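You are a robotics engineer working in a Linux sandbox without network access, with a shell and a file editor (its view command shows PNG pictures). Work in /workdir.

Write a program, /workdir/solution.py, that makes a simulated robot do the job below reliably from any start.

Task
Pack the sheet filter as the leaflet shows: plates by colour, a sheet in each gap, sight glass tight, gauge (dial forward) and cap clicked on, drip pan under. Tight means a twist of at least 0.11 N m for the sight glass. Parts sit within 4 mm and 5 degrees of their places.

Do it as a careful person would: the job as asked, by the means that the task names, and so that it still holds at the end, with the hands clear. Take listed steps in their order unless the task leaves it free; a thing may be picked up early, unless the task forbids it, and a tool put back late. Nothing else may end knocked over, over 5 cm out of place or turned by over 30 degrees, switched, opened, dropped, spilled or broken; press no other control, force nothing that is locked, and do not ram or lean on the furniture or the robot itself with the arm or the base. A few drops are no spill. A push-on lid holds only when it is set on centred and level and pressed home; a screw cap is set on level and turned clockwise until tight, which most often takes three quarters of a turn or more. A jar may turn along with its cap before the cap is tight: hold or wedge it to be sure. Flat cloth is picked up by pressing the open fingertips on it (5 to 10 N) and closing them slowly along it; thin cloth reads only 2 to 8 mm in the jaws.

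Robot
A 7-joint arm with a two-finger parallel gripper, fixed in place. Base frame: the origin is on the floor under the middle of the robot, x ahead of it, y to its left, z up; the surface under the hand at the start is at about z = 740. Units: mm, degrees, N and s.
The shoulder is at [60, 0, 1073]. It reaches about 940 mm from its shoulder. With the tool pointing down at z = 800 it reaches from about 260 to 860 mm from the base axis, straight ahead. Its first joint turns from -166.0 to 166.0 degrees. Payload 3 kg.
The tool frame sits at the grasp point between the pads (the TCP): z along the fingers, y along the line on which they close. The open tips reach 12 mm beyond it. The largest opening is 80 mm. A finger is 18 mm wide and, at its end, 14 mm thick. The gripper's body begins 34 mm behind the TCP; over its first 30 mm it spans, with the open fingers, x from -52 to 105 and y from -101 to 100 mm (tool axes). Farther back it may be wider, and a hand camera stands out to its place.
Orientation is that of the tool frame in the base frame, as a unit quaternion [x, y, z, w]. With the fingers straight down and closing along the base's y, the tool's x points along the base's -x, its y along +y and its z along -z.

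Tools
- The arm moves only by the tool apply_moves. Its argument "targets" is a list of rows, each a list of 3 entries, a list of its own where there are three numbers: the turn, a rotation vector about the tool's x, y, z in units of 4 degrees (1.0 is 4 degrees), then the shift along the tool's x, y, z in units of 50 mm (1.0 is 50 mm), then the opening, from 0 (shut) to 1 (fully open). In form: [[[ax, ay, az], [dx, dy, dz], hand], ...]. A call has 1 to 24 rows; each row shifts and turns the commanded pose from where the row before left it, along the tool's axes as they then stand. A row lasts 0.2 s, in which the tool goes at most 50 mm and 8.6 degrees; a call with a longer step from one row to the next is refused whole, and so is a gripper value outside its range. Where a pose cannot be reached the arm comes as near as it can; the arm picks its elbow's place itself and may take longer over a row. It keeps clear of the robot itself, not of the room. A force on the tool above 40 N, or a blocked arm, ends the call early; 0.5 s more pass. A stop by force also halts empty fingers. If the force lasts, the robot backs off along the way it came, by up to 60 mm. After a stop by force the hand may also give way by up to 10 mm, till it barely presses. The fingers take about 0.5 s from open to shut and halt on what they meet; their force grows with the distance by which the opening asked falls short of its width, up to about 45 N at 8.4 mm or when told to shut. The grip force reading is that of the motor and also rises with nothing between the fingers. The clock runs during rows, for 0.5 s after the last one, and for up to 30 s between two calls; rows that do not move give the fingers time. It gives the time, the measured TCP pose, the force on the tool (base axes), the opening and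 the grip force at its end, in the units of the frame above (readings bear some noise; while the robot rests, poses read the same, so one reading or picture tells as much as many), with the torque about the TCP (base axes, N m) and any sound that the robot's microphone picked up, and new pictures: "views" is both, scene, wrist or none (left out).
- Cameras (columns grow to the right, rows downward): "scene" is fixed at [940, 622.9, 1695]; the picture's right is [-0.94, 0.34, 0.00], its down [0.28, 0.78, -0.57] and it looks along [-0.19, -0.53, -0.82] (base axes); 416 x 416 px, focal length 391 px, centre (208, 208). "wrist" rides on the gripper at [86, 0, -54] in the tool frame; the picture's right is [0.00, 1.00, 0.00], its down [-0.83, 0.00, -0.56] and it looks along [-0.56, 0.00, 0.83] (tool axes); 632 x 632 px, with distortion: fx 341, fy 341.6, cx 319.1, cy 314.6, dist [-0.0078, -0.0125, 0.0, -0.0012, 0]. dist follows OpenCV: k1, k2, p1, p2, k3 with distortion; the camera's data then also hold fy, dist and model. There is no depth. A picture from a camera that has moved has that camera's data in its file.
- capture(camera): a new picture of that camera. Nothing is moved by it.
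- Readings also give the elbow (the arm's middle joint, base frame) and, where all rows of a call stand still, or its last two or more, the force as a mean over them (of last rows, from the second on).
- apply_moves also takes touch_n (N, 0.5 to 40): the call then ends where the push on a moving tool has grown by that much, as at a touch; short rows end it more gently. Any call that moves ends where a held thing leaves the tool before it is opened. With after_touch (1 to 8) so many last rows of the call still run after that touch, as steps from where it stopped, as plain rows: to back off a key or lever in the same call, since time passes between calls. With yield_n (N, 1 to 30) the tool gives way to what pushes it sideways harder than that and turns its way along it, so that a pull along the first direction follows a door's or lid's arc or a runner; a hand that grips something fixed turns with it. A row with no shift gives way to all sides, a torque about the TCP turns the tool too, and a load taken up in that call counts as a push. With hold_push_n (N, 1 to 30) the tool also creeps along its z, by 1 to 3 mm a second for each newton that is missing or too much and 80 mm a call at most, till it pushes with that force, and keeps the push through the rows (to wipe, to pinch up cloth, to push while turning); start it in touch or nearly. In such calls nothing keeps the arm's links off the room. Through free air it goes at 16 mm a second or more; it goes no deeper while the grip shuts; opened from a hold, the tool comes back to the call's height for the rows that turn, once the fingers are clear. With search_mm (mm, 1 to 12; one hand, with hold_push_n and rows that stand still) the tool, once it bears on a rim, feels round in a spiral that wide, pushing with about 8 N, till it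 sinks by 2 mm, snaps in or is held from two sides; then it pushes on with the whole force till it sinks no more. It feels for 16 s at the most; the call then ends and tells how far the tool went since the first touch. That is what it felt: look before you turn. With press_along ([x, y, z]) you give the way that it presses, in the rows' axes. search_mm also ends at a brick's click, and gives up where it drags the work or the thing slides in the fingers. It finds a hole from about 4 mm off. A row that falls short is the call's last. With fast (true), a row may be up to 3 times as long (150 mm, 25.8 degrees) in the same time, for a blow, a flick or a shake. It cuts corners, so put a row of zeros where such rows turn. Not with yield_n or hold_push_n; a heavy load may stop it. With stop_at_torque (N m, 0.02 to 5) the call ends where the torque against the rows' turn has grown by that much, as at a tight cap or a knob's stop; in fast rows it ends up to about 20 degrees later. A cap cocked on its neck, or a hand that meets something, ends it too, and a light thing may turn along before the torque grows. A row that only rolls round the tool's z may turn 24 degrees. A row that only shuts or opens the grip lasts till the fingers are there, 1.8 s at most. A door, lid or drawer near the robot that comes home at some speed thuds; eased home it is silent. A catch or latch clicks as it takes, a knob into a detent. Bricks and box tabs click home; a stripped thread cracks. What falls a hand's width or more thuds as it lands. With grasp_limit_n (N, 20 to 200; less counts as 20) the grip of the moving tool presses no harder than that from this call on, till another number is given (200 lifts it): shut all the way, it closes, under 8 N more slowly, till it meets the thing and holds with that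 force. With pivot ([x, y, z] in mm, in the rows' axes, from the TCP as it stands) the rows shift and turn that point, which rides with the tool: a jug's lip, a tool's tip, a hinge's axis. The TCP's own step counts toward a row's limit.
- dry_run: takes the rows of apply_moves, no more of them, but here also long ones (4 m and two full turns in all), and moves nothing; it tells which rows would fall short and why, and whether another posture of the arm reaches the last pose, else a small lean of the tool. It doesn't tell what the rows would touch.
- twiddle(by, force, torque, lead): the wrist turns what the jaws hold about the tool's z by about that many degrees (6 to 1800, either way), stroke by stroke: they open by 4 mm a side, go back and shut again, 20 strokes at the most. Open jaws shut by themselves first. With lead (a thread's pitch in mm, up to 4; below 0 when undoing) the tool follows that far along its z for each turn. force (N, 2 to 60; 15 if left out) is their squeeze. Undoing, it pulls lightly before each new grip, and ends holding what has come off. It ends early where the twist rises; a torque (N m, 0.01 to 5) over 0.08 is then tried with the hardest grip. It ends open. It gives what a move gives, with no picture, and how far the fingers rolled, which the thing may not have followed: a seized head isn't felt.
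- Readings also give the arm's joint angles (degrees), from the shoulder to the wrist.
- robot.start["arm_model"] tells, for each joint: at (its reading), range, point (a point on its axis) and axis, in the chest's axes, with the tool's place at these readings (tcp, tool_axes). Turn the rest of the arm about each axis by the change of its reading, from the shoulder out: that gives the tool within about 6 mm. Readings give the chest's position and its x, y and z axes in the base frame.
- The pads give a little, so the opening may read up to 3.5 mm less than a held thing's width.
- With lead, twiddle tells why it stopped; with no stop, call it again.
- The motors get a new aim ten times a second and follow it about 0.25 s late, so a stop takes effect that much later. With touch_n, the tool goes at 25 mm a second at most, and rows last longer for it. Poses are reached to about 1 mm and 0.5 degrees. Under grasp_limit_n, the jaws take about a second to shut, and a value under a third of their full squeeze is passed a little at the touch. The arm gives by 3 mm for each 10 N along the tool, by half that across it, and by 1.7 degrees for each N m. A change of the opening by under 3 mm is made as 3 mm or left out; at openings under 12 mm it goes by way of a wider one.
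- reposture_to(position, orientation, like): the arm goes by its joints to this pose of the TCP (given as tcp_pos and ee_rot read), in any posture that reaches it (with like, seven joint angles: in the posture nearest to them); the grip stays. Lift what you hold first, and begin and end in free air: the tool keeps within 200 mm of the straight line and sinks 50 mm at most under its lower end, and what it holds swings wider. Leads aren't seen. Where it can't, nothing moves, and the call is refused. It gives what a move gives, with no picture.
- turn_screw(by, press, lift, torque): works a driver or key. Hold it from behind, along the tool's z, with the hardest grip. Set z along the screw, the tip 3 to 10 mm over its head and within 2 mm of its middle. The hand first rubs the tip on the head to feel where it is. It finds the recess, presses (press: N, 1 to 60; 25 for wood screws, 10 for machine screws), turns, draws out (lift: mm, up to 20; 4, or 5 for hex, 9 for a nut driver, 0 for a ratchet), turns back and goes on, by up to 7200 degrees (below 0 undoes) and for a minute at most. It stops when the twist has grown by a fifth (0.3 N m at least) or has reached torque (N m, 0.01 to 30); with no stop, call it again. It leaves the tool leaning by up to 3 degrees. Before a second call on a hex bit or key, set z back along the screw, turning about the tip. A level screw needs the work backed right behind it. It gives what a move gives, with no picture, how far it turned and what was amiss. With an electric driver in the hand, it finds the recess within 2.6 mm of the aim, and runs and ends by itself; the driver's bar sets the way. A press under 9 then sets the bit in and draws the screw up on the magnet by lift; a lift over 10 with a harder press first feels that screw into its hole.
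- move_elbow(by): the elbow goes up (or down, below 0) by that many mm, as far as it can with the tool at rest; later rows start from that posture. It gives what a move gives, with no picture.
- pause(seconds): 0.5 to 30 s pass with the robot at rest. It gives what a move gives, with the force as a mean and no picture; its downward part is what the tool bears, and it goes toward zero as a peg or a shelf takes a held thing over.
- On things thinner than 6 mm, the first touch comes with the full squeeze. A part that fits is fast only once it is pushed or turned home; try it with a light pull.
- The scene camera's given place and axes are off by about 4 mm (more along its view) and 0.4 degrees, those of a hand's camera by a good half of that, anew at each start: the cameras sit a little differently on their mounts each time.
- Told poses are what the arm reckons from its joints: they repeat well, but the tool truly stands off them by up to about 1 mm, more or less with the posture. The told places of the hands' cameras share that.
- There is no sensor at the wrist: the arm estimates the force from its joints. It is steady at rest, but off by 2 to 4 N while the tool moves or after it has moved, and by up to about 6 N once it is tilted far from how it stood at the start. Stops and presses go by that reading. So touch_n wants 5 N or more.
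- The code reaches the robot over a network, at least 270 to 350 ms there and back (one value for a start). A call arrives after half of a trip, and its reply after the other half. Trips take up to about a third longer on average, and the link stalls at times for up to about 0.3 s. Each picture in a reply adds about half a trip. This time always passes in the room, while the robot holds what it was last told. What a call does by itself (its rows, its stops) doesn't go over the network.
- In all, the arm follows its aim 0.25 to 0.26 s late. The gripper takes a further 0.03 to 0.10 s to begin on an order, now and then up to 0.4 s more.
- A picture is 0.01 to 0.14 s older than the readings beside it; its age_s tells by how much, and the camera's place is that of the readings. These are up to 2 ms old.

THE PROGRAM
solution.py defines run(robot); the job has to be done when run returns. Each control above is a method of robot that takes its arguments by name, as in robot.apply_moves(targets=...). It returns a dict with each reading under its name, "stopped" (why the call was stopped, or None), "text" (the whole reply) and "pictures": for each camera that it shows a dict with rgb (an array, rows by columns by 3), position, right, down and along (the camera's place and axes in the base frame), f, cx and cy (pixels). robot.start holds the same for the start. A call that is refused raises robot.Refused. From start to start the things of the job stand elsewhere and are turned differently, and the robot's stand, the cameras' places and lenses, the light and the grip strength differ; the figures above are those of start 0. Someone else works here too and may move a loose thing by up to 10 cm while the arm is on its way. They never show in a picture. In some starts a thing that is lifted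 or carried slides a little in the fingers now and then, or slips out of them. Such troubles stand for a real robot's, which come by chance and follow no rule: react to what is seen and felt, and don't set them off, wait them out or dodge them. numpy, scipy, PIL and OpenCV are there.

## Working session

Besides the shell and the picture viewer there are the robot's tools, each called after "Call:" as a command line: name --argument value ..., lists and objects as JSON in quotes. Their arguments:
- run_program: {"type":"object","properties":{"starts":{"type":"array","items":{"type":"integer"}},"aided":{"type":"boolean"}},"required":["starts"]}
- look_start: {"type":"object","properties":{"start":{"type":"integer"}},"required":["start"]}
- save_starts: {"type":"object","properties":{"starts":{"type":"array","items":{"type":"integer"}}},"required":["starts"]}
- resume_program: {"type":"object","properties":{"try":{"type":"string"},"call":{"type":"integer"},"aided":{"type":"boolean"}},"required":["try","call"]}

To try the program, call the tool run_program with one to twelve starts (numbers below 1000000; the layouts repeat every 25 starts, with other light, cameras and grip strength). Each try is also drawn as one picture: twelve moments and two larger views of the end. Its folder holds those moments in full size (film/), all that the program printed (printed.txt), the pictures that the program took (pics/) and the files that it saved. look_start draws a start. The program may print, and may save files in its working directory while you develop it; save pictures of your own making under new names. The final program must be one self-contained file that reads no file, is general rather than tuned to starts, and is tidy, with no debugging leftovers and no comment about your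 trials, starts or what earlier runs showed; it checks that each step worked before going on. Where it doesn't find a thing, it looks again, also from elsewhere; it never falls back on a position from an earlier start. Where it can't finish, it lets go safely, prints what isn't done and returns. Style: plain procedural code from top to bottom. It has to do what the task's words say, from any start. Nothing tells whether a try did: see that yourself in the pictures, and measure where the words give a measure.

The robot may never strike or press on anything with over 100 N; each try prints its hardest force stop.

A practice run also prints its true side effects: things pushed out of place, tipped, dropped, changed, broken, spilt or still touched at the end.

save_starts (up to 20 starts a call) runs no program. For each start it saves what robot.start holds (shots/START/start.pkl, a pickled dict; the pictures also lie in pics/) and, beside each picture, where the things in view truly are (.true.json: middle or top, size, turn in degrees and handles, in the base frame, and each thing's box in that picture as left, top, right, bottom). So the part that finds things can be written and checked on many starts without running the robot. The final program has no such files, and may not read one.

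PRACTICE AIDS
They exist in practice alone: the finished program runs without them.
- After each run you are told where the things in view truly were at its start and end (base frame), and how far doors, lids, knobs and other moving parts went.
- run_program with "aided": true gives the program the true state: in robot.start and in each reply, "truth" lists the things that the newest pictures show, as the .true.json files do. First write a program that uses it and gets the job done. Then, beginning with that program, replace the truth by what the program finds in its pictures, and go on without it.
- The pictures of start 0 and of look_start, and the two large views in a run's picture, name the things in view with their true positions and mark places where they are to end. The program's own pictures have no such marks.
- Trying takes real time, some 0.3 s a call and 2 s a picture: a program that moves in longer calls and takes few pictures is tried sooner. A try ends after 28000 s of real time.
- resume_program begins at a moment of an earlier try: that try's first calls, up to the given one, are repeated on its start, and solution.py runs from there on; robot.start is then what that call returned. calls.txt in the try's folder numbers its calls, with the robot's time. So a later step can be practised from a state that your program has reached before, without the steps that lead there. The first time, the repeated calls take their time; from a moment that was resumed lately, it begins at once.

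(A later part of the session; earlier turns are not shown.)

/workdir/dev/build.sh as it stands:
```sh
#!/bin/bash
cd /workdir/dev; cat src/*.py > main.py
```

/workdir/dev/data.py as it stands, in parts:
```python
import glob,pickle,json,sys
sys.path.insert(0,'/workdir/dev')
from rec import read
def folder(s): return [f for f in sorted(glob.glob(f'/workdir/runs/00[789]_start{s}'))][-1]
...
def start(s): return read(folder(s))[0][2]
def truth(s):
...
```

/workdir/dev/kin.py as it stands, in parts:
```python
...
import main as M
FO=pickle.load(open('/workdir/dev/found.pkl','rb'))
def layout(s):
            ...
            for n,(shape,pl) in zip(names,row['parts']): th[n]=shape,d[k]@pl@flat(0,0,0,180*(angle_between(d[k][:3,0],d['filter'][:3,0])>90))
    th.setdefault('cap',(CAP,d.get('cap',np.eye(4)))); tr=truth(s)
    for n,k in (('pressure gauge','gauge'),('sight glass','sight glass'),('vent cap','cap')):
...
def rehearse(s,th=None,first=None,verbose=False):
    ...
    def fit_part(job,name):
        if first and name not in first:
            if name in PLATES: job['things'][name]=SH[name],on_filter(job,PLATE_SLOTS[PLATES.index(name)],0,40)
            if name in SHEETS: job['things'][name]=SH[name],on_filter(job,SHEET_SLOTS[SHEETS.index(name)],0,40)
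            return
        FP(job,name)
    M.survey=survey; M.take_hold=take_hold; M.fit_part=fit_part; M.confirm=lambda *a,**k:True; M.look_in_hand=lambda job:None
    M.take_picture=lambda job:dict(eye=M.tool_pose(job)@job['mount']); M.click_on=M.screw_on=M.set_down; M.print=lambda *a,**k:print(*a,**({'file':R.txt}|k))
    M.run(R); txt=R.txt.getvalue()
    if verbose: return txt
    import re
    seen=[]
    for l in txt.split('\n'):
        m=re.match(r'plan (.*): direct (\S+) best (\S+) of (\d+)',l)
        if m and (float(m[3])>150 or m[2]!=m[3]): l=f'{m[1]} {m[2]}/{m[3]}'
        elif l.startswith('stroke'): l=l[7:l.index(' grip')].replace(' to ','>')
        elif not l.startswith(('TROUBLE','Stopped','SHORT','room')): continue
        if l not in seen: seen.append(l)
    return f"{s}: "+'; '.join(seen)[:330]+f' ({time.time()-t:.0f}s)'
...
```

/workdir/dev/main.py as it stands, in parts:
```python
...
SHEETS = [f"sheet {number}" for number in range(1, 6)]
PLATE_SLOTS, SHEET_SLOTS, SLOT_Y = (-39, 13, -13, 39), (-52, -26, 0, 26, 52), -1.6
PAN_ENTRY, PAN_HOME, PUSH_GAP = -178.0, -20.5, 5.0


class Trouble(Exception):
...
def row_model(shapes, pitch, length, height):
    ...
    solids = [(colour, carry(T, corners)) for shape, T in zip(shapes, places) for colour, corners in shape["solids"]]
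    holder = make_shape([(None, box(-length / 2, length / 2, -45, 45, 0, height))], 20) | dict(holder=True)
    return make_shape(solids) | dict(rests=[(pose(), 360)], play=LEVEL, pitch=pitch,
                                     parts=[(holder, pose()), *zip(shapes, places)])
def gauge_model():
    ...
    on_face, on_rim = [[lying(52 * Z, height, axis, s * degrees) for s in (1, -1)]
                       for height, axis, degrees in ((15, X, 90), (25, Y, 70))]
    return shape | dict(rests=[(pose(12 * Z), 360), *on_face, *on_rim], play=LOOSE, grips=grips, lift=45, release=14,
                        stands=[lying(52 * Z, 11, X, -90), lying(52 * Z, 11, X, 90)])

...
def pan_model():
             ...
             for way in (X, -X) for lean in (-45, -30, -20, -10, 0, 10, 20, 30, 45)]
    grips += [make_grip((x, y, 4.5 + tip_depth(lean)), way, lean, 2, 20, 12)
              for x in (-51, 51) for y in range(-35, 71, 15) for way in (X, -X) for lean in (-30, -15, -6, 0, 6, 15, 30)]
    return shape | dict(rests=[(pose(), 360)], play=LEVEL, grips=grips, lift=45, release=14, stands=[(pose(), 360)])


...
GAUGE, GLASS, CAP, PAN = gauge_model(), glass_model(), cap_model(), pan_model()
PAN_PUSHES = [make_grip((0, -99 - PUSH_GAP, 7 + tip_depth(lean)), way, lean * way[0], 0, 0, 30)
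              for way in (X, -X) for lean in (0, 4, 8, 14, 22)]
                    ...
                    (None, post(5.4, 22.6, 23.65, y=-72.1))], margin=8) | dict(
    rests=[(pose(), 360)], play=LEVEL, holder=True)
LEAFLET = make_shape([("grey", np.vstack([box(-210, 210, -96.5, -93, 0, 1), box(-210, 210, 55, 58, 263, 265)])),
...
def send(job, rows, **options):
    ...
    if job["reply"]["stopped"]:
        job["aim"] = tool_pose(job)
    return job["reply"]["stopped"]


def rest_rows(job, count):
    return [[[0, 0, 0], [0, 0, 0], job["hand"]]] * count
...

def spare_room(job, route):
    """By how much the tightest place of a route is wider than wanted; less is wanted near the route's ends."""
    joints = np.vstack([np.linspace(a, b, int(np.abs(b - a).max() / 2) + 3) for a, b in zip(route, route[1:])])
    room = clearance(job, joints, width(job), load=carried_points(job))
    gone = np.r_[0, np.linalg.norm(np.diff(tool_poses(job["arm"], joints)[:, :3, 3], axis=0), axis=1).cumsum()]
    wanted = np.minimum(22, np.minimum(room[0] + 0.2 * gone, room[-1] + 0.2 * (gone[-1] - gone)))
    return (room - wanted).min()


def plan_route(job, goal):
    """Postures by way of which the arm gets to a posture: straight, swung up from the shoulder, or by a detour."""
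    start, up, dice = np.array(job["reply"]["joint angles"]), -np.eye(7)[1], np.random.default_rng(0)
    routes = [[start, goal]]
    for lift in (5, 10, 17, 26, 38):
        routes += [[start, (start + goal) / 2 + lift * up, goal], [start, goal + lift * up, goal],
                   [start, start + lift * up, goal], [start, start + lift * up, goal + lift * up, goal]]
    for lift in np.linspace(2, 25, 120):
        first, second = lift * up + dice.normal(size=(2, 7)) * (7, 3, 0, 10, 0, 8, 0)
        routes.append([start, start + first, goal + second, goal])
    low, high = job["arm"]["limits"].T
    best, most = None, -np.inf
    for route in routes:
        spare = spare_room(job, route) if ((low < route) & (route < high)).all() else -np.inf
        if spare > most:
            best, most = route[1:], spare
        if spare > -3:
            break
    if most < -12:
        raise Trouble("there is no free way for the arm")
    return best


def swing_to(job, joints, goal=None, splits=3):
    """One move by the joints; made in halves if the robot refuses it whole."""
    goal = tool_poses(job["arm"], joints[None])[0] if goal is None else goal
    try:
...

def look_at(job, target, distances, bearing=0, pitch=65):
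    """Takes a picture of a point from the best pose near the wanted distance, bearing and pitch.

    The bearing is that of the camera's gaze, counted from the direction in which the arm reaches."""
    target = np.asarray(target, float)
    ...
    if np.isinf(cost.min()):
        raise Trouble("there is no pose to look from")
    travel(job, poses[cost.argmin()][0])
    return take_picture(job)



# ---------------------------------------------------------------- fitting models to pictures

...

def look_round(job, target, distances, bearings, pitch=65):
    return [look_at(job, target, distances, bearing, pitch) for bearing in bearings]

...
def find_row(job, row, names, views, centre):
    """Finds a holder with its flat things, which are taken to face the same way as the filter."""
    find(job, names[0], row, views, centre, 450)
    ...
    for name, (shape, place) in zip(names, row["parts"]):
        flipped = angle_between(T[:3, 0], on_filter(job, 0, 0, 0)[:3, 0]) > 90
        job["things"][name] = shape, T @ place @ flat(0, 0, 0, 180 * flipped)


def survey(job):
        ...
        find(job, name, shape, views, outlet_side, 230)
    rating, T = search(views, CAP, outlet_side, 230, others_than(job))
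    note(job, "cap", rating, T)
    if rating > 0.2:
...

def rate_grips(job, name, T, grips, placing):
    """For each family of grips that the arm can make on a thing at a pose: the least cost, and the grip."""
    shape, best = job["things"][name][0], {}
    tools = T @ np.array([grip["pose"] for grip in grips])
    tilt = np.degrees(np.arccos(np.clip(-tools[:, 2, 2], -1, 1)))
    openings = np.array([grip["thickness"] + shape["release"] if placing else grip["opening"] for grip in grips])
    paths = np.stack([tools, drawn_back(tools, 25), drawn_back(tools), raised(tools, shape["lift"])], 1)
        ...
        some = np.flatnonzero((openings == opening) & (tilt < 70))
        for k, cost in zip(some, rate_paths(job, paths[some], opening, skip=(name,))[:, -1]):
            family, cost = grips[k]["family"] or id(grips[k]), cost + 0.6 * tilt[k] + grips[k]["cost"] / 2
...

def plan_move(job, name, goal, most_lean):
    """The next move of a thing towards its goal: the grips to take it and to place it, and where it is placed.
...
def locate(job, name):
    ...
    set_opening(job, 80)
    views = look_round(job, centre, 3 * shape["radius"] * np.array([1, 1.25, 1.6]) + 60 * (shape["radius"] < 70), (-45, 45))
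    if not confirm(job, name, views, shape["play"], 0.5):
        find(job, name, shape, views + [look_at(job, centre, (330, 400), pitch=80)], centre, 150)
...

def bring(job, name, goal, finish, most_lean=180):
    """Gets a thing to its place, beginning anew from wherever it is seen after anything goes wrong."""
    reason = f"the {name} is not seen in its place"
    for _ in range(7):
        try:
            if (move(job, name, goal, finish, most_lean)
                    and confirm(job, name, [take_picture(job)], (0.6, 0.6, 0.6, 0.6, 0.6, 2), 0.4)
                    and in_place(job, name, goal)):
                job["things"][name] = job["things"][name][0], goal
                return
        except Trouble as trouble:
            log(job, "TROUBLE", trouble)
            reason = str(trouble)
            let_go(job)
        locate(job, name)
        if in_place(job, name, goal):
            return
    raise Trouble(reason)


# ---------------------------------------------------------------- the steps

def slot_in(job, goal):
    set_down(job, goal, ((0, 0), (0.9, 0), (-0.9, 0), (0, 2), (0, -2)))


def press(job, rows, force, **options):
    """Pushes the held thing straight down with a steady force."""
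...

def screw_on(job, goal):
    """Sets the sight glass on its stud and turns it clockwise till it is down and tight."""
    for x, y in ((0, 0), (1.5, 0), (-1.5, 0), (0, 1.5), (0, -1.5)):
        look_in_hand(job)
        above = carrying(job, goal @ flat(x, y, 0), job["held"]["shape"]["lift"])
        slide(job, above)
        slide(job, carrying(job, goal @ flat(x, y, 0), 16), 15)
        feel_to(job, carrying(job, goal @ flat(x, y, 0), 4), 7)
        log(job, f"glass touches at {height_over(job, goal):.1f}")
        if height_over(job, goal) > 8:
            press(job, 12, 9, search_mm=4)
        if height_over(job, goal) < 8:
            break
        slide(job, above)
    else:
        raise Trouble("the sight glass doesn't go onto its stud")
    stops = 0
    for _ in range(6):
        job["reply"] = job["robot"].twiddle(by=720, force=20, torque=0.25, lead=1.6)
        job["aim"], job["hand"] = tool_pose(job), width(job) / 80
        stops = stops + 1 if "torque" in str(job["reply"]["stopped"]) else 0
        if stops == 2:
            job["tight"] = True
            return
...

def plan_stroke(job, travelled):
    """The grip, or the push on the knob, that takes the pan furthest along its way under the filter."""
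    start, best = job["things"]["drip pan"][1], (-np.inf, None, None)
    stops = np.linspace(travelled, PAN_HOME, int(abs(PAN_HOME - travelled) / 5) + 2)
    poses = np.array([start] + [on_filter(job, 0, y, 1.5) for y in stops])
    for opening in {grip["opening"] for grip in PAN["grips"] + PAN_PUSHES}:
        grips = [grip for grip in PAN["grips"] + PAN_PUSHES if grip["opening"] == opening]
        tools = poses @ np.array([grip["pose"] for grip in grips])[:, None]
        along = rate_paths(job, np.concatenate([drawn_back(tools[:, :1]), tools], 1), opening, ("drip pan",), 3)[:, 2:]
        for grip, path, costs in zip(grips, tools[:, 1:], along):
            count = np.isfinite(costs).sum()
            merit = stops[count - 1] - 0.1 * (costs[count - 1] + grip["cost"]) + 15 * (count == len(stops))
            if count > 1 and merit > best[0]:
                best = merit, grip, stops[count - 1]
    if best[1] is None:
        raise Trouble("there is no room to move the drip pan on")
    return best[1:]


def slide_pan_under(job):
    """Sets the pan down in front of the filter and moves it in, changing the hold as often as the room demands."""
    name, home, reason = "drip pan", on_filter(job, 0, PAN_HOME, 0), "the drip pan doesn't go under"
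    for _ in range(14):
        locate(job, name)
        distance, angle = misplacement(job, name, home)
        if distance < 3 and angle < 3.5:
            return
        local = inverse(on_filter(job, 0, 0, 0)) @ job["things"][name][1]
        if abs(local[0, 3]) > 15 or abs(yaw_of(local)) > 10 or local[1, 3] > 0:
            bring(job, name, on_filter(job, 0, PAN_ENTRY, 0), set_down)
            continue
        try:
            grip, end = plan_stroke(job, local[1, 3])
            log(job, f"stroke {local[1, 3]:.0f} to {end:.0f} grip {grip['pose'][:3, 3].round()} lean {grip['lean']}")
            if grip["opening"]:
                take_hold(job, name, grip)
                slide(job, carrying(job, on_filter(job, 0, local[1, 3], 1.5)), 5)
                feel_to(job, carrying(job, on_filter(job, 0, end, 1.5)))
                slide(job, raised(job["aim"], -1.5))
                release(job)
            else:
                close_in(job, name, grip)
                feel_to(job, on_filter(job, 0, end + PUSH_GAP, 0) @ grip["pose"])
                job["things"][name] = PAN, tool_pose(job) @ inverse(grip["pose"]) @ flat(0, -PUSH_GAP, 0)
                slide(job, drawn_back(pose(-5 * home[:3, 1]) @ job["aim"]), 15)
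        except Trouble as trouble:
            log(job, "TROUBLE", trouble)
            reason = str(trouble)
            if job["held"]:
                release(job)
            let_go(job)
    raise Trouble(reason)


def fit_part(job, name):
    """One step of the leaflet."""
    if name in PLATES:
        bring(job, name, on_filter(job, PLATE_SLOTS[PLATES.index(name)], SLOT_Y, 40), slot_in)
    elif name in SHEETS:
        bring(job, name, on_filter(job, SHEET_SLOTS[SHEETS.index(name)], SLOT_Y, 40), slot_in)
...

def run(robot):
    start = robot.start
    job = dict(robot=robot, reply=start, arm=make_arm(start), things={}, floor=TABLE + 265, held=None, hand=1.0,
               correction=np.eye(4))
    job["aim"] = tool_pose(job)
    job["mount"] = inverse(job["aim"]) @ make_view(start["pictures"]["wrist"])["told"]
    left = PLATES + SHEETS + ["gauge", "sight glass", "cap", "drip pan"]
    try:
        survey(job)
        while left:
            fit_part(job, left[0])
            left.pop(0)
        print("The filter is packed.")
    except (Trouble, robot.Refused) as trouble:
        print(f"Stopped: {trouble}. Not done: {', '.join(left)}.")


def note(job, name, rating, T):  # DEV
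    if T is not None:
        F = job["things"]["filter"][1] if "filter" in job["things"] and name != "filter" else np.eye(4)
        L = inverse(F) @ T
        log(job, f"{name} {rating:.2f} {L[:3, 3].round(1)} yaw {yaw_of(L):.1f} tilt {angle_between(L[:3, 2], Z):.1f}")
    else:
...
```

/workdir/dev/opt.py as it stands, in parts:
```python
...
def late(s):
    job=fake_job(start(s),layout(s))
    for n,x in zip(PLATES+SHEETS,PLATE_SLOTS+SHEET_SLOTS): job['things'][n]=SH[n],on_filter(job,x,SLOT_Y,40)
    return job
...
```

```bash
cd /workdir/dev; cat > e2.py <<'EOF'
from ed import *
# --- models
sub('''    holder = make_shape([(None, box(-length / 2, length / 2, -45, 45, 0, height))], 20) | dict(holder=True)
''','''    holder = make_shape([(None, box(-length / 2, length / 2, -45, 45, 0, height))], 10) | dict(
        holder=True, pads=[(T[0, 3] + pitch / 2, y, height) for T in places[:-1] for y in (-25, 0, 25)])
''')
sub('''((15, X, 90), (25, Y, 70))]''','''((15, X, 90), (25, Y, 68))]''')
sub('''stands=[lying(52 * Z, 11, X, -90), lying(52 * Z, 11, X, 90)])''','''stands=[lying(52 * Z, 11, X, -90), lying(52 * Z, 11, X, 90), *on_rim],
                        pads=[(0, -11, 52), (0, 11, 52)])''')
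sub('''    return shape | dict(rests=[(pose(), 360)], play=LEVEL, grips=grips, lift=45, release=14, stands=[(pose(), 360)])
''','''    pads = [(0, y, 3) for y in range(-30, 71, 10)] + [(0, y, 29.3) for y in (-92, -86, -80)]
    return shape | dict(rests=[(pose(), 360)], play=LEVEL, grips=grips, lift=45, release=14, stands=[(pose(), 360)],
                        pads=pads)
''')
sub('''    rests=[(pose(), 360)], play=LEVEL, holder=True)''','''    rests=[(pose(), 360)], play=LEVEL, holder=True, pads=[(x, y, 8) for x in (-14, 14) for y in range(-25, 96, 15)])''')
# --- motion
sub('''        job["aim"] = tool_pose(job)
    return job["reply"]["stopped"]
''','''        job["aim"] = tool_pose(job)
        if any(word in job["reply"]["stopped"] for word in ("blocked", "limit")):
            raise Trouble(f"the arm ran into something ({job['reply']['stopped']})")
    return job["reply"]["stopped"]
''')
func('spare_room','''
def spare_room(job, route):
    """By how much each place of a route is wider than wanted; less is wanted near the route's ends."""
    joints = np.vstack([np.linspace(a, b, int(np.abs(b - a).max() / 1.5) + 3) for a, b in zip(route, route[1:])])
    room = clearance(job, joints, width(job), load=carried_points(job))
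    gone = np.r_[0, np.linalg.norm(np.diff(tool_poses(job["arm"], joints)[:, :3, 3], axis=0), axis=1).cumsum()]
    return room - np.minimum(22, np.minimum(room[0] + 0.2 * gone, room[-1] + 0.2 * (gone[-1] - gone)))
''')
func('plan_route','''
def plan_route(job, goal):
    """Postures by way of which the arm gets to a posture: straight, swung up from the shoulder, or by a detour."""
    start, up, dice = np.array(job["reply"]["joint angles"]), -np.eye(7)[1], np.random.default_rng(0)
    routes = [[start, goal]]
    for lift in (5, 10, 17, 26, 38):
        routes += [[start, (start + goal) / 2 + lift * up, goal], [start, goal + lift * up, goal],
                   [start, start + lift * up, goal], [start, start + lift * up, goal + lift * up, goal]]
    detour = start + np.outer((0, 0.02, 0.1, 0.9, 0.98, 1), goal - start) + np.outer((0, 1, 8, 8, 1, 0), up)
    low, high = job["arm"]["limits"].T
    least, spare = np.inf, None
    for attempt in range(600):
        route = np.array(routes[attempt] if attempt < len(routes) else detour)
        if attempt >= len(routes):
            route[dice.integers(1, 5)] += dice.uniform(0.2, 1.5) * dice.normal(size=7) * (5, 4, 0, 7, 3, 6, 6)
        if not ((low < route) & (route < high)).all():
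            continue
        room = spare_room(job, route)
        if room.min() > -3:
            return list(route[1:])
        if attempt >= len(routes) and np.square(np.minimum(room, 0)).sum() < least:
            detour, least, spare = route, np.square(np.minimum(room, 0)).sum(), room.min()
    if spare is None or spare < -9:
        raise Trouble("there is no free way for the arm")
    return list(detour[1:])
''')
# --- looking
sub('''def look_at(job, target, distances, bearing=0, pitch=65):
    """Takes a picture of a point from the best pose near the wanted distance, bearing and pitch.

    The bearing is that of the camera's gaze, counted from the direction in which the arm reaches."""''',
'''def look_at(job, target, distances, bearing=0, pitch=65, name=None):
    """Takes a picture of a point from the best pose near the wanted distance, bearing and pitch.

    The bearing is that of the camera's gaze, counted from the direction in which the arm reaches. Given the name
    of a thing, poses from which other things hide it are avoided."""''')
sub('''        raise Trouble("there is no pose to look from")
''','''        raise Trouble("there is no pose to look from")
    for k in np.flatnonzero(np.isfinite(cost)) if name else ():
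        shape, T = job["things"][name]
        marks, eye = carry(T, shape["at"][:60]), (poses[k][0] @ job["mount"])[:3, 3]
        seen = ~np.any([hidden(other, place, marks, eye) for other, place in others_than(job, name)], 0)
        cost[k] -= 40 * np.log(seen.mean() + 0.02)
''')
sub('''def look_round(job, target, distances, bearings, pitch=65):
    return [look_at(job, target, distances, bearing, pitch) for bearing in bearings]''','''def look_round(job, target, distances, bearings, pitch=65, name=None):
    return [look_at(job, target, distances, bearing, pitch, name) for bearing in bearings]''')
sub('''    views = look_round(job, centre, 3 * shape["radius"] * np.array([1, 1.25, 1.6]) + 60 * (shape["radius"] < 70), (-45, 45))
''','''    distances = 3 * shape["radius"] * np.array([1, 1.25, 1.6]) + 60 * (shape["radius"] < 70)
    views = look_round(job, centre, distances, (-45, 45), name=name)
''')
sub('''    rating, T = search(views, CAP, outlet_side, 230, others_than(job))
''','''    job["things"]["board"] = BOARD, facing_front(job, job["things"]["board"][1])
    rating, T = search(views, CAP, outlet_side, 230, others_than(job))
''')
sub('''        flipped = angle_between(T[:3, 0], on_filter(job, 0, 0, 0)[:3, 0]) > 90
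        job["things"][name] = shape, T @ place @ flat(0, 0, 0, 180 * flipped)
''','''        job["things"][name] = shape, facing_front(job, T @ place)
''')
sub('''def look_round(''','''def facing_front(job, T):
    """Of the two poses that a thing which looks the same from both ends may have, the one that faces as the filter."""
    return T @ flat(0, 0, 0, 180 * (angle_between(T[:3, 0], on_filter(job, 0, 0, 0)[:3, 0]) > 90))


def look_round(''')
sub('''"""Finds a holder with its flat things, which are taken to face the same way as the filter."""''','''"""Finds a holder with its flat things."""''')
# --- grips
sub('''def rate_grips(job, name, T, grips, placing):''','''def rate_grips(job, name, T, grips, placing=False, need=1.0):''')
sub('''rate_paths(job, paths[some], opening, skip=(name,))[:, -1]):''','''rate_paths(job, paths[some], opening, (name,), need)[:, -1]):''')
sub('''    shape, best = job["things"][name][0], {}
''','''    shape, best = job["things"][name][0], {}
    if not grips:
        return best
''')
func('plan_move','''
def square_up(job, name):
    """Rids a thing's pose of what no picture can tell: a lying glass's roll, and any sinking into the table."""
    shape, T = job["things"][name]
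    if shape is GLASS and angle_between(T[:3, 2], Z) > 20:
        level = unit(np.cross(Z, T[:3, 2]))
        T = pose(T[:3, 3], np.c_[level, np.cross(T[:3, 2], level), T[:3, 2]])
    job["things"][name] = shape, raised(T, max(0, TABLE - carry(T, shape["corners"])[:, 2].min()))


def plan_move(job, name, goal, most_lean=180):
    """The next move of a thing towards its goal: its cost, the grips to take and to place it, and where it is placed.

    Where one hold won't do, the thing is first set down on the table, twice at the most."""
    square_up(job, name)
    shape, T = job["things"][name]
    here = rate_grips(job, name, T, shape["grips"])
    there = rate_grips(job, name, goal, [grip for grip in shape["grips"] if grip["lean"] <= most_lean], True)
    ways = [(*link(here, there), goal)]
    for stops in (1, 2):
        if min(way[0] for way in ways) < 150 * stops or not (here and there):
            break
        grips = [grip for grip in shape["grips"] if stops == 2 or grip["family"] or id(grip) in here.keys() | there]
        stands = free_stands(job, name)
        rated = [rate_grips(job, name, stand, grips, need=2) for stand in stands]
        last = [link(some, there)[0] for some in rated]
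        for stand, some, finish in zip(stands, rated, last):
            cost, take, place = link(here, some)
            if take and stops == 2:
                finish = min(link(some, other)[0] + rest + 40 for other, rest in zip(rated, last))
            ways.append((cost + finish + 40, take, place, stand))
    log(job, f"plan {name}: direct {ways[0][0]:.0f} best {min(w[0] for w in ways):.0f} of {len(ways)} here {len(here)} there {len(there)}")
    return min(ways, key=lambda way: way[0])


def ease_of(job, name):
    """How many ways there are to take a thing. Those that lack some room count a little."""
    shape, T = job["things"][name]
    return sum(weight * len(rate_grips(job, name, T, shape["grips"], need=need))
               for need, weight in ((2, 1), (-8, 0.05), (-25, 0.002)))


def on_top_of(job, base):
    """The names of a thing and of those that lie or stand on it."""
    shape, T = job["things"][base]
    return [base] + [name for name in job["things"] if name != base and "holder" in shape
                     and (np.abs(carry(inverse(T), middle_of(job, name))) < shape["corners"].max(0))[:2].all()]


def shifted(job, names, shift):
    """The job as it would be with some things shifted."""
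    return job | dict(things={name: (shape, pose(shift * (name in names)) @ T)
                              for name, (shape, T) in job["things"].items()})


def gap_round(job, names):
    points = np.vstack([carry(T, shape["at"]) for shape, T in map(job["things"].get, names)])
    return distance_to(others_than(job, *names), points).min()


def pad_grips(job, name):
    """Ways to press the nearly shut fingers on a thing from above."""
    shape, T = job["things"][name]
    pads = [pad for pad in carry(T, np.reshape(shape.get("pads", []), (-1, 3)))
            if shape is not GAUGE or pad[2] > carry(T, 52 * Z)[2] + 10]
    grips = [make_grip(pad + tip_depth(lean) * Z, turn(Z, yaw_of(T)) @ way, lean, 0, 6, 20 + 0.6 * lean)
             for pad in pads for way in ways_round(15) for lean in (0, 7, 15, 30, 45)]
    return [grip | dict(pose=inverse(T) @ grip["pose"]) for grip in grips]


def plan_drags(job, base):
    """The ways in which a thing can be drawn along the table, each as a grip and a shift.

    A holder stays within 40 mm of where it was found."""
    names, grips, ways = on_top_of(job, base), pad_grips(job, base), []
    if not grips:
        return ways
    shape, T = job["things"][base]
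    home = job["homes"].setdefault(base, T) if "holder" in shape else T
    tools, gap = T @ np.array([grip["pose"] for grip in grips]), min(4, gap_round(job, names) - 1)
    first = rate_paths(job, np.stack([drawn_back(tools), tools], 1), 6, (base,))[:, -1] + [g["cost"] for g in grips]
    some = np.flatnonzero(np.isfinite(first))
    for way in ways_round(30) if len(some) else ():
        shift = (home - T)[:3, 3] * (1, 1, 0) + 40 * way
        if all(gap_round(shifted(job, names, share * shift), names) > gap for share in (0.3, 0.6, 1)):
            ends = pose(shift) @ tools[some]
            paths = np.stack([pose(shift / 2) @ tools[some], ends, drawn_back(ends)], 1)
            cost = first[some] + rate_paths(job, paths, 6, names)[:, -1]
            if np.isfinite(cost.min()):
                ways.append((grips[some[cost.argmin()]], shift))
    return ways
''')
# --- handling
func('move','''
def move(job, name, take, place, target, finish=set_down):
    """Takes a thing, carries it to a pose unless it sits there already, and fits it there."""
    there = misplacement(job, name, target)[0] < 8
    take_hold(job, name, take)
    held = job["held"]
    held.update(pose=inverse(place["pose"]), origin=held["origin"] @ take["pose"] @ inverse(place["pose"]))
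    if not there or apart(held["origin"], target)[1] > 8:
        slide(job, raised(job["aim"], held["shape"]["lift"]), 20)
        check_hold(job)
        travel(job, carrying(job, target, held["shape"]["lift"]))
    finish(job, target)
    release(job)


def drag(job, name, grip, shift):
    """Presses the fingers on a thing and draws it, with whatever lies on it, along the table."""
    names, tool = on_top_of(job, name), job["things"][name][1] @ grip["pose"]
    log(job, f"room: drag {names} {(inverse(on_filter(job, 0, 0, 0))[:3, :3] @ shift).round()} lean {grip['lean']}")
    set_opening(job, grip["opening"])
    travel(job, drawn_back(tool))
    slide(job, raised(tool, 14))
    if feel_to(job, raised(tool, 3)) > 4:
        raise Trouble(f"something is in the fingers' way to the {name}")
    push = dict(hold_push_n=8, press_along=(-tool[2, :3]).tolist())
    send(job, rest_rows(job, 6), **push)
    start = job["aim"] = tool_pose(job)
    slide(job, pose(shift) @ start, 4, **push)
    job["aim"] = tool_pose(job)
    job["things"] = shifted(job, names, (job["aim"] - start)[:3, 3] * (1, 1, 0))["things"]
    slide(job, raised(job["aim"], 6))
    slide(job, drawn_back(job["aim"], 45))


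def set_aside(job, name):
    locate(job, name)
    square_up(job, name)
    shape, T = job["things"][name]
    here = rate_grips(job, name, T, shape["grips"])
    cost, *way = min(((*link(here, rate_grips(job, name, stand, shape["grips"], need=2)), stand)
                      for stand in free_stands(job, name)), key=lambda way: way[0], default=[np.inf])
    log(job, f"room: aside {name} {cost:.0f}")
    if np.isinf(cost):
        raise Trouble(f"the {name} can't be set aside")
    move(job, name, *way)


def make_room(job, name):
    """Makes a thing easier to take: draws it, or its holder, along the table, or sets a part beside it aside."""
    base = next((base for base in job["things"] if name in on_top_of(job, base)[1:]), name)
    options = [(ease_of(shifted(job, on_top_of(job, base), shift), name), drag, base, grip, shift)
               for grip, shift in plan_drags(job, base)]
    for other in {"sight glass", "cap", "drip pan"} & set(job["left"][1:]) & set(job["things"]):
        without = job | dict(things={key: thing for key, thing in job["things"].items() if key != other})
        options.append((0.7 * ease_of(without, name), set_aside, other))
    ease, action, *details = max(options, key=lambda option: option[0], default=(0, None))
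    if ease <= ease_of(job, name):
        raise Trouble(f"there is no way to hold the {name}")
    action(job, *details)
''')
func('bring','''
def bring(job, name, goal, finish, most_lean=180):
    """Gets a thing to its place, beginning anew from wherever it is seen after anything goes wrong."""
    reason = f"the {name} is not seen in its place"
    for _ in range(10):
        fitted = finish in (slot_in, set_down)
        try:
            cost, take, place, target = plan_move(job, name, goal, most_lean)
            if np.isinf(cost):
                make_room(job, name)
            elif target is not goal:
                move(job, name, take, place, target)
            else:
                move(job, name, take, place, goal, finish)
                fitted = True
                if confirm(job, name, [take_picture(job)], (0.6, 0.6, 0.6, 0.6, 0.6, 2), 0.4) and in_place(job, name, goal):
                    job["things"][name] = job["things"][name][0], goal
                    return
        except Trouble as trouble:
            log(job, "TROUBLE", trouble)
            reason = str(trouble)
            let_go(job)
        locate(job, name)
        if fitted and in_place(job, name, goal):
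            return
    raise Trouble(reason)
''')
func('click_on','''
def line_up(job, goal):
    """Brings the held thing just over its seat, unless it sits there already."""
    look_in_hand(job)
    if height_over(job, goal) > 10:
        slide(job, carrying(job, goal, job["held"]["shape"]["lift"]))
        slide(job, carrying(job, goal, 16), 15)


def click_on(job, goal):
    """Presses the held thing home till it clicks, or till it holds against a light pull."""
    for x, y in NUDGES:
        line_up(job, goal @ flat(x, y, 0))
        if press(job, 20, 28, search_mm=4):
            return
        log(job, f"no snap at {height_over(job, goal):.1f}")
        if height_over(job, goal) < 7:
            clicked = press(job, 10, 30)
            press(job, 8, 1)
            if clicked or slide(job, raised(job["aim"], 8), 4, touch_n=6) and height_over(job, goal) < 2.5:
                return
        slide(job, raised(job["aim"], 30), 15)
    raise Trouble(f"the {job['held']['name']} doesn't click on")
''')
func('screw_on','''
def screw_on(job, goal):
    """Sets the sight glass on its stud and turns it clockwise till it is down and tight."""
    for x, y in NUDGES:
        line_up(job, goal @ flat(x, y, 0))
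        feel_to(job, raised(job["aim"], min(0, 4 - height_over(job, goal))), 7)
        log(job, f"glass touches at {height_over(job, goal):.1f}")
        if height_over(job, goal) > 8:
            press(job, 12, 9, search_mm=4)
        if height_over(job, goal) < 8:
            break
        slide(job, raised(job["aim"], 30), 15)
    else:
        raise Trouble("the sight glass doesn't go onto its stud")
    stops = 0
    for _ in range(6):
        job["reply"] = job["robot"].twiddle(by=720, force=20, torque=0.25, lead=1.6)
        job["aim"], job["hand"] = tool_pose(job), width(job) / 80
        stops = stops + 1 if "torque" in str(job["reply"]["stopped"]) else 0
        if stops == 2:
            return
    raise Trouble("the sight glass doesn't come tight")
''')
sub('''PAN_ENTRY, PAN_HOME, PUSH_GAP = -178.0, -20.5, 5.0
''','''PAN_ENTRY, PAN_HOME, PUSH_GAP = -178.0, -20.5, 5.0
NUDGES = (0, 0), (1.5, 0), (-1.5, 0), (0, 1.5), (0, -1.5)
''')
func('plan_stroke','''
def plan_stroke(job, travelled):
    """The grip, or the press of the fingers, that takes the pan furthest along its way under the filter."""
    start, best = job["things"]["drip pan"][1], (-np.inf, None, None)
    stops = np.linspace(travelled, PAN_HOME, int(abs(PAN_HOME - travelled) / 3) + 2)
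    poses = np.array([start] + [on_filter(job, 0, y, 1.5) for y in stops])
    choice = PAN["grips"] + PAN_PUSHES + pad_grips(job, "drip pan")
    for opening in {grip["opening"] for grip in choice}:
        grips = [grip for grip in choice if grip["opening"] == opening]
        tools = poses @ np.array([grip["pose"] for grip in grips])[:, None]
        along = rate_paths(job, np.concatenate([drawn_back(tools[:, :1]), tools], 1), opening, ("drip pan",), 2)[:, 2:]
        for grip, costs in zip(grips, along):
            count = np.isfinite(costs).sum()
            merit = stops[count - 1] - 0.1 * (costs[count - 1] + 3 * grip["cost"]) + 15 * (count == len(stops))
            if count > 1 and merit > best[0]:
                best = merit, grip, stops[count - 1]
    if best[1] is None:
        raise Trouble("there is no room to move the drip pan on")
    return best[1:]


def clear_entry(job):
    """Draws aside any holder that stands where the pan has to go in."""
    outline = np.vstack([carry(on_filter(job, 0, y, 0), PAN["at"]) for y in (PAN_ENTRY, PAN_ENTRY + 50)])
    for name, (shape, T) in list(job["things"].items()):
        if "holder" in shape and distance_to([(shape, T)], outline).min() < 5:
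            ways = [(distance_to([(shape, pose(shift) @ T)], outline).min(), grip, shift)
                    for grip, shift in plan_drags(job, name)]
            gap, *way = max(ways, key=lambda way: way[0], default=[0])
            if gap < 3:
                raise Trouble(f"the {name} is in the drip pan's way")
            drag(job, name, *way)
''')
func('slide_pan_under','''
def slide_pan_under(job):
    """Sets the pan down in front of the filter and moves it in, changing the hold as often as the room demands."""
    name, home, reason = "drip pan", on_filter(job, 0, PAN_HOME, 0), "the drip pan doesn't go under"
    clear_entry(job)
    locate(job, name)
    for _ in range(20):
        if in_place(job, name, home):
            return
        local = inverse(on_filter(job, 0, 0, 0)) @ job["things"][name][1]
        if abs(local[0, 3]) > 15 or abs(yaw_of(local)) > 10 or local[1, 3] > 0:
            bring(job, name, on_filter(job, 0, PAN_ENTRY, 0), set_down)
            continue
        try:
            grip, end = plan_stroke(job, local[1, 3])
            log(job, f"stroke {local[1, 3]:.0f} to {end:.0f} grip {grip['pose'][:3, 3].round()} lean {grip['lean']} o{grip['opening']}")
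            if grip["thickness"]:
                take_hold(job, name, grip)
                slide(job, carrying(job, on_filter(job, 0, local[1, 3], 1.5)), 5)
                feel_to(job, carrying(job, on_filter(job, 0, end, 1.5)))
                slide(job, raised(job["aim"], -1.5))
                release(job)
            elif grip["opening"]:
                drag(job, name, grip, (on_filter(job, 0, end, 0) - job["things"][name][1])[:3, 3] * (1, 1, 0))
            else:
                close_in(job, name, grip)
                feel_to(job, on_filter(job, 0, end + PUSH_GAP, 0) @ grip["pose"])
                job["things"][name] = PAN, tool_pose(job) @ inverse(grip["pose"]) @ flat(0, -PUSH_GAP, 0)
                slide(job, drawn_back(pose(-5 * home[:3, 1]) @ job["aim"]), 15)
            if confirm(job, name, [take_picture(job)], (4, 4, 0, 0, 0, 3), 0.45):
                continue
        except Trouble as trouble:
            log(job, "TROUBLE", trouble)
            reason = str(trouble)
            if job["held"]:
                release(job)
            let_go(job)
        locate(job, name)
    raise Trouble(reason)
''')
func('run','''
def run(robot):
    start = robot.start
    job = dict(robot=robot, reply=start, arm=make_arm(start), things={}, homes={}, floor=TABLE + 265, held=None,
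               hand=1.0, correction=np.eye(4), left=PLATES + SHEETS + ["gauge", "sight glass", "cap", "drip pan"])
    rest = job["aim"] = tool_pose(job)
    job["mount"] = inverse(rest) @ make_view(start["pictures"]["wrist"])["told"]
    try:
        survey(job)
        while job["left"]:
            fit_part(job, job["left"][0])
            job["left"].pop(0)
        print("The filter is packed.")
    except (Trouble, robot.Refused) as trouble:
        print(f"Stopped: {trouble}. Not done: {', '.join(job['left'])}.")
    try:
        if job["held"]:
            let_go(job)
        travel(job, raised(rest, 60))
    except (Trouble, robot.Refused) as trouble:
        print(f"The hand stays where it is: {trouble}.")
''')
EOF
python3 e2.py; grep -n "def fake_job" -A6 ov.py data.py dbg.py | head -12
python3 - <<'EOF'
s=open('/workdir/dev/kin.py').read()
s=s.replace("    th.setdefault('cap'","    th['board']=BOARD,facing_front(dict(things=th),th['board'][1])\n    th.setdefault('cap'")
s=s.replace("            return\n        FP(job,name)","            return\n        FP(job,name)").replace(",0,40)",",SLOT_Y,40)")
s=s.replace("if l not in seen: seen.append(l)","if l not in seen: seen.append(l)").replace("l=l[7:l.index(' grip')].replace(' to ','>')","l=l[l.index(' to ')+4:l.index(' grip')]+l[l.rindex(' o'):].replace(' ','')").replace('[:330]','[:420]')
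open('/workdir/dev/kin.py','w').write(s)
EOF
time ./kin.sh 0,7,11,14,19,23,2,8,20,22 late
```

```text
dbg.py:33:def fake_job(st,things):
dbg.py-34-    class R: txt=sys.stdout; n=0
dbg.py-35-    job=dict(robot=R,reply=st,arm=make_arm(st),things=dict(things),floor=TABLE,held=None,hand=1.0,correction=np.eye(4))
dbg.py-36-    job["aim"]=tool_pose(job); job["mount"]=inverse(job["aim"])@make_view(st["pictures"]["wrist"])["told"]; return job
0: gauge inf/inf; room: drag ['board', 'gauge', 'glass', 'cap'] [-20.  35.   0.] lean 15; glass inf/inf; room: drag ['board', 'glass', 'cap'] [40.  0.  0.] lean 0; glass inf/218; glass inf/127; drip pan inf/161; -166o22; -151o22; -136o22; -122o22; -95o6; room: drag ['drip pan'] [-0. 27.  0.] lean 15; -53o6; room: drag ['drip pan'] [-0. 42.  0.] lean 7; -41o6; room: drag ['drip pan'] [-0. 12 (27s)
7: gauge inf/inf; room: drag ['board', 'gauge', 'glass', 'cap'] [-10.  39.   0.] lean 15; glass inf/216; glass inf/127; -77o6; room: drag ['drip pan'] [ -0. 101.   0.] lean 15; -20o0 (20s)
11: gauge inf/inf; T no way to hold the gauge; STOP (14s)
14: gauge inf/inf; room: aside glass 35; gauge inf/391; gauge 156/156; -59o6; room: drag ['drip pan'] [ -0. 119.   0.] lean 7; -20o0 (52s)
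19: gauge inf/182; glass inf/94; cap inf/inf; room: drag ['board', 'cap'] [-40.  -0.   0.] lean 30; drip pan inf/inf; room: drag ['drip pan'] [20. 35.  0.] lean 0; T no way to hold the drip pan; STOP (51s)
23: gauge inf/393; gauge 154/154; -20o36 (57s)
2: glass inf/199; glass inf/131; room: drag ['sheet holder'] [-40.   0.   0.] lean 0; -20o0 (25s)
8: glass inf/212; glass inf/132; room: drag ['sheet holder'] [-40.   0.   0.] lean 7; -125o6; room: drag ['drip pan'] [ 0. 53.  0.] lean 0; -47o6; room: drag ['drip pan'] [ 0. 77.  0.] lean 7; -20o0 (17s)
20: -20o0 (8s)
22: glass inf/264; glass inf/187; drip pan inf/167; T no room to move the drip pan on; STOP (37s)
real	2m51.933s
user	5m5.262s
sys	0m0.530s
```

```bash
cd /workdir/dev; sed -i 's/things=dict(things),floor/things=dict(things),homes={},left=["gauge","sight glass","cap","drip pan"],floor/' dbg.py; cat > t.py <<'EOF'
from opt import *
job=late(11); show(job,['gauge']); G=pad_grips(job,'gauge'); print(len(G),gap_round(job,['gauge']),ease_of(job,'gauge'))
why(job,'gauge',job['things']['gauge'][1],3,G)
F=job['things']['filter'][1]
for g,sh in plan_drags(job,'gauge'): print((F[:3,:3].T@sh).round(),ease_of(shifted(job,['gauge'],sh),'gauge'))
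print([round(gap_round(shifted(job,['gauge'],40*w),['gauge'])) for w in ways_round(30)])
for s in (19,22,11):
    job=full(s); print('##',s); show(job,['drip pan']); T=job['things']['drip pan'][1]; why(job,'drip pan',T,2); E=on_filter(job,0,PAN_ENTRY,0); why(job,'drip pan',E,4); print(len(rate_grips(job,'drip pan',E,PAN['grips'],True)))
    job['things']['drip pan']=PAN,E;  why(job,'drip pan',E,4,pad_grips(job,'drip pan'))
EOF
python3 t.py
```

```text
robot [-142.  646.] gauge [314. -84.  16.] y-31 z[-0.5 -0.9 -0. ]
120 -0.6793219900180247 0.044
   gauge reach 8 clear 0
      -1.5 sight glass tilt 30 lean 30 [ 3. 26. 52.] q4 50
      -2.6 leaflet tilt 45 lean 45 [ 3. 26. 52.] q4 44
      -8.1 leaflet tilt 30 lean 30 [ 3. 26. 52.] q4 49
[-8, -4, -4, -6, 0, -5, -9, -9, -9, -9, 1, -7]
## 19
robot [-135.  628.] drip pan [194. -65.  15.] y-2 z[0. 0. 1.]
   drip pan reach 164 clear 30
      4.9 floor tilt 15 lean 15 [ 51. -20.  18.] q4 59
      4.9 floor tilt 15 lean 15 [51. 55. 18.] q4 44
   drip pan reach 102 clear 2
      4.7 floor tilt 6 lean 6 [-51.  40.  17.] q4 44
      4.5 floor tilt 0 lean 0 [-51.  25.  16.] q4 49
      -1.1 gauge tilt 0 lean 0 [-51.  40.  16.] q4 59
      -3.3 sheet 2 tilt 6 lean 6 [-51.  10.  17.] q4 53
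2
   drip pan reach 518 clear 3
      2.5 cap tilt 0 lean 0 [ 0. 30. 15.] q4 47
      2.5 cap tilt 0 lean 0 [ 0. 30. 15.] q4 47
      2.5 cap tilt 0 lean 0 [ 0. 30. 15.] q4 47
      -0.0 filter tilt 0 lean 0 [ 0. 30. 15.] q4 47
## 22
robot [-42. 645.] drip pan [180. -97.  15.] y-10 z[0. 0. 1.]
   drip pan reach 156 clear 42
      4.9 floor tilt 15 lean 15 [51. 70. 18.] q4 49
      4.9 floor tilt 15 lean 15 [51. 70. 18.] q4 49
   drip pan reach 92 clear 1
      2.5 gauge tilt 0 lean 0 [-51.  40.  16.] q4 51
      -2.6 sheet 1 tilt 6 lean 6 [-51.  10.  17.] q4 40
      -6.2 gauge tilt 6 lean 6 [-51.  25.  17.] q4 54
      -6.7 filter tilt 6 lean 6 [-51.  55.  17.] q4 46
1
   drip pan reach 462 clear 0
      -3.4 cap tilt 0 lean 0 [ 0. 40. 15.] q4 50
      -3.4 cap tilt 0 lean 0 [ 0. 40. 15.] q4 50
      -3.4 cap tilt 0 lean 0 [ 0. 40. 15.] q4 50
      -6.0 sheet 2 tilt 7 lean 7 [-0. 10. 16.] q4 42
## 11
robot [-142.  646.] drip pan [ 219. -132.   15.] y-5 z[0. 0. 1.]
   drip pan reach 46 clear 0
      -1.1 leaflet tilt 15 lean 15 [51. 70. 18.] q4 46
      -1.1 leaflet tilt 15 lean 15 [51. 70. 18.] q4 46
   drip pan reach 78 clear 0
      -1.1 gauge tilt 0 lean 0 [-51.  40.  16.] q4 46
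      -10.9 gauge tilt 6 lean 6 [-51.  25.  17.] q4 50
      -12.0 filter tilt 0 lean 0 [-51.  55.  16.] q4 57
      -15.8 filter tilt 6 lean 6 [-51.  70.  17.] q4 53
0
   drip pan reach 361 clear 0
      -5.9 cap tilt 0 lean 0 [ 0. 50. 15.] q4 48
      -5.9 cap tilt 0 lean 0 [ 0. 50. 15.] q4 48
      -5.9 cap tilt 0 lean 0 [ 0. 50. 15.] q4 48
      -6.2 sheet 2 tilt 7 lean 7 [ 0. 20. 16.] q4 40
```

```bash
cd /workdir/dev; cat > e3.py <<'EOF'
from ed import *
sub('''pads=[(0, -11, 52), (0, 11, 52)])''','''pads=[(x, y, z) for y in (-11, 11) for x, z in ((0, 52), (13, 52), (-13, 52), (0, 39), (0, 65))])''')
sub('''    pads = [(0, y, 3) for y in range(-30, 71, 10)] + [(0, y, 29.3) for y in (-92, -86, -80)]
''','''    pads = [(x, y, 3) for x in (-25, 0, 25) for y in range(-35, 71, 7)]
    pads += [(x, y, 29.3) for x in (-12, 0, 12) for y in (-92, -86, -80)]
''')
sub('''for way in ways_round(15) for lean in (0, 7, 15, 30, 45)]''','''for way in ways_round(15) for lean in (0, 4, 8, 15, 30, 45)]''')
sub('''lean, 0, 6, 20 + 0.6 * lean)''','''lean, 0, 6, 70 + 0.6 * lean)''')
sub('''for y in range(-35, 71, 15) for way in (X, -X) for lean in (-30, -15, -6, 0, 6, 15, 30)]''','''for y in range(-35, 71, 7) for way in (X, -X)
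              for lean in (-30, -15, -8, -4, 0, 4, 8, 15, 30)]''')
sub('''way, lean, 2, 20, 12)''','''way, lean, 2, 20, 12 + 0.2 * abs(y - 10))''')
sub('''lean * way[0], 0, 0, 30)''','''lean * way[0], 0, 0, 50)''')
sub('''    if name in PLATES:
        bring(job, name, on_filter(job, PLATE_SLOTS[PLATES.index(name)], SLOT_Y, 40), slot_in)
    elif name in SHEETS:
        bring(job, name, on_filter(job, SHEET_SLOTS[SHEETS.index(name)], SLOT_Y, 40), slot_in)
    elif name == "gauge":
        locate(job, name)
        bring(job, name, on_filter(job, -114, 0, 116.5), click_on)
    elif name == "sight glass":
        locate(job, name)
        bring(job, name, on_filter(job, 114, -1.8, 112), screw_on, most_lean=0)
    elif name == "cap":
        job["things"].setdefault(name, (CAP, job["things"]["board"][1] @ flat(0, 70, 7)))
        locate(job, name)
        bring(job, name, on_filter(job, 114, -1.8, 177.5), click_on)
''','''    goal = on_filter(job, *PLACES[name])
    if name in PLATES + SHEETS:
        bring(job, name, goal, slot_in)
    elif name == "gauge":
        if fittings_bar_pan(job):
            locate(job, "drip pan")
            fetch_pan(job)
        locate(job, name)
        bring(job, name, goal, click_on)
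    elif name == "sight glass":
        locate(job, name)
        bring(job, name, goal, screw_on, most_lean=0)
    elif name == "cap":
        job["things"].setdefault(name, (CAP, job["things"]["board"][1] @ flat(0, 70, 7)))
        locate(job, name)
        bring(job, name, goal, click_on)
''')
sub('''PLATE_SLOTS, SHEET_SLOTS, SLOT_Y = (-39, 13, -13, 39), (-52, -26, 0, 26, 52), -1.6
PAN_ENTRY, PAN_HOME, PUSH_GAP = -178.0, -20.5, 5.0
''','''PAN_ENTRY, PAN_HOME, PUSH_GAP = -178.0, -20.5, 5.0
# Where the foot of each part belongs on the filter, in the order of the leaflet.
PLACES = {name: (x, -1.6, 40) for name, x in zip(PLATES + SHEETS, (-39, 13, -13, 39, -52, -26, 0, 26, 52))} | {
    "gauge": (-114, 0, 116.5), "sight glass": (114, -1.8, 112), "cap": (114, -1.8, 177.5), "drip pan": (0, PAN_HOME, 0)}
''')
sub('''left=PLATES + SHEETS + ["gauge", "sight glass", "cap", "drip pan"])''','''left=list(PLACES))''')
sub('''def slide_pan_under(job):''','''def fetch_pan(job):
    clear_entry(job)
    bring(job, "drip pan", on_filter(job, 0, PAN_ENTRY, 0), set_down)


def fittings_bar_pan(job):
    """Whether the gauge and the sight glass, once they are on, would keep the arm from fetching the pan."""
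    fitted = {name: (shape, on_filter(job, *PLACES[name]))
              for name, shape in (("gauge", GAUGE), ("sight glass", GLASS), ("cap", CAP))}
    later = job | dict(things=job["things"] | fitted)
    ends = job["things"]["drip pan"][1], on_filter(job, 0, PAN_ENTRY, 0)
    return np.isinf(link(*[rate_grips(later, "drip pan", T, PAN["grips"], need=3) for T in ends])[0])


def slide_pan_under(job):''')
sub('''    clear_entry(job)
    locate(job, name)
''','''    locate(job, name)
''')
sub('''            bring(job, name, on_filter(job, 0, PAN_ENTRY, 0), set_down)
''','''            fetch_pan(job)
''')
EOF
python3 e3.py; python3 - <<'EOF'
s=open('/workdir/dev/kin.py').read()
s=s.replace("FO=pickle","PLATE_SLOTS,SHEET_SLOTS,SLOT_Y=(-39,13,-13,39),(-52,-26,0,26,52),-1.6\nFO=pickle",1)
s=s.replace("        elif not l.startswith","        elif l.startswith(\"room: drag ['drip pan']\") and seen and seen[-1].endswith('o6'): continue\n        elif not l.startswith")
open('/workdir/dev/kin.py','w').write(s)
EOF
time ./kin.sh 0,11,19,22,2,12 late
```

```text
0: gauge inf/inf; room: drag ['board', 'gauge', 'glass', 'cap'] [-20.  35.   0.] lean 15; glass inf/205; glass inf/127; -154o22; -133o22; -113o22; -80o6; -62o36; -41o6; -20o0 (36s)multiprocessing.pool.RemoteTraceback: 
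"""
Traceback (most recent call last):
  File "/workdir/dev/kin.py", line 68, in one
    def one(a): return rehearse(a[0],first=a[1])
                       ~~~~~~~~^^^^^^^^^^^^^^^^^
  File "/workdir/dev/kin.py", line 54, in rehearse
    M.run(R); txt=R.txt.getvalue()
    ~~~~~^^^
  File "/workdir/dev/main.py", line 1519, in run
    fit_part(job, job["left"][0])
    ~~~~~~~~^^^^^^^^^^^^^^^^^^^^^
  File "/workdir/dev/kin.py", line 51, in fit_part
    FP(job,name)
    ~~^^^^^^^^^^
  File "/workdir/dev/main.py", line 1496, in fit_part
    fetch_pan(job)
    ~~~~~~~~~^^^^^
  File "/workdir/dev/main.py", line 1437, in fetch_pan
    bring(job, "drip pan", on_filter(job, 0, PAN_ENTRY, 0), set_down)
    ~~~~~^^^^^^^^^^^^^^^^^^^^^^^^^^^^^^^^^^^^^^^^^^^^^^^^^^^^^^^^^^^^
  File "/workdir/dev/main.py", line 1318, in bring
    make_room(job, name)
    ~~~~~~~~~^^^^^^^^^^^
  File "/workdir/dev/main.py", line 1290, in make_room
    options.append((0.7 * ease_of(without, name), set_aside, other))
                          ~~~~~~~^^^^^^^^^^^^^^^
  File "/workdir/dev/main.py", line 1056, in ease_of
    shape, T = job["things"][name]
               ~~~~~~~~~~~~~^^^^^^
KeyError: 'drip pan'
"""

The above exception was the direct cause of the following exception:

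Traceback (most recent call last):
  File "/workdir/dev/kin.py", line 76, in <module>
    for r in p.imap(one,[(s,first) for s in ss]): print(r,flush=True)
             ~~~~~~^^^^^^^^^^^^^^^^^^^^^^^^^^^^^
KeyError: 'drip pan'

real	0m36.461s
user	1m10.398s
sys	0m1.282s
```

```bash
cd /workdir/dev; python3 - <<'EOF'
from ed import *
sub('''    for other in {"sight glass", "cap", "drip pan"} & set(job["left"][1:]) & set(job["things"]):
''','''    for other in [other for other in job["left"][-3:] if other != name and other in job["things"]]:
''')
EOF
time ./kin.sh 11,19,22,2,12 late
```

```text
11: drip pan inf/inf; room: drag ['drip pan'] [-28.  28.   0.] lean 15; room: drag ['drip pan'] [10. 39.  0.] lean 8; T no way to hold the drip pan; STOP (116s)
19: gauge inf/182; glass inf/94; cap inf/inf; room: drag ['board', 'cap'] [-40.  -0.   0.] lean 30; -163o22; -148o22; -136o22; -104o6; -59o6; -41o6; -35o0; -20o0 (34s)
22: glass inf/245; glass inf/166; -172o22; -166o22; -160o22; -151o22; -145o22; -139o22; -130o22; -125o22; -119o22; -110o22; -104o22; -80o6; -53o6; -41o6; -38o0; T no room to move the drip pan on; STOP (63s)
2: glass inf/199; glass inf/131; room: drag ['sheet holder'] [-40.   0.   0.] lean 0; -20o0 (35s)
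12: -125o22; -50o6; -20o0 (14s)
real	2m12.624s
user	4m17.473s
sys	0m3.185s
```

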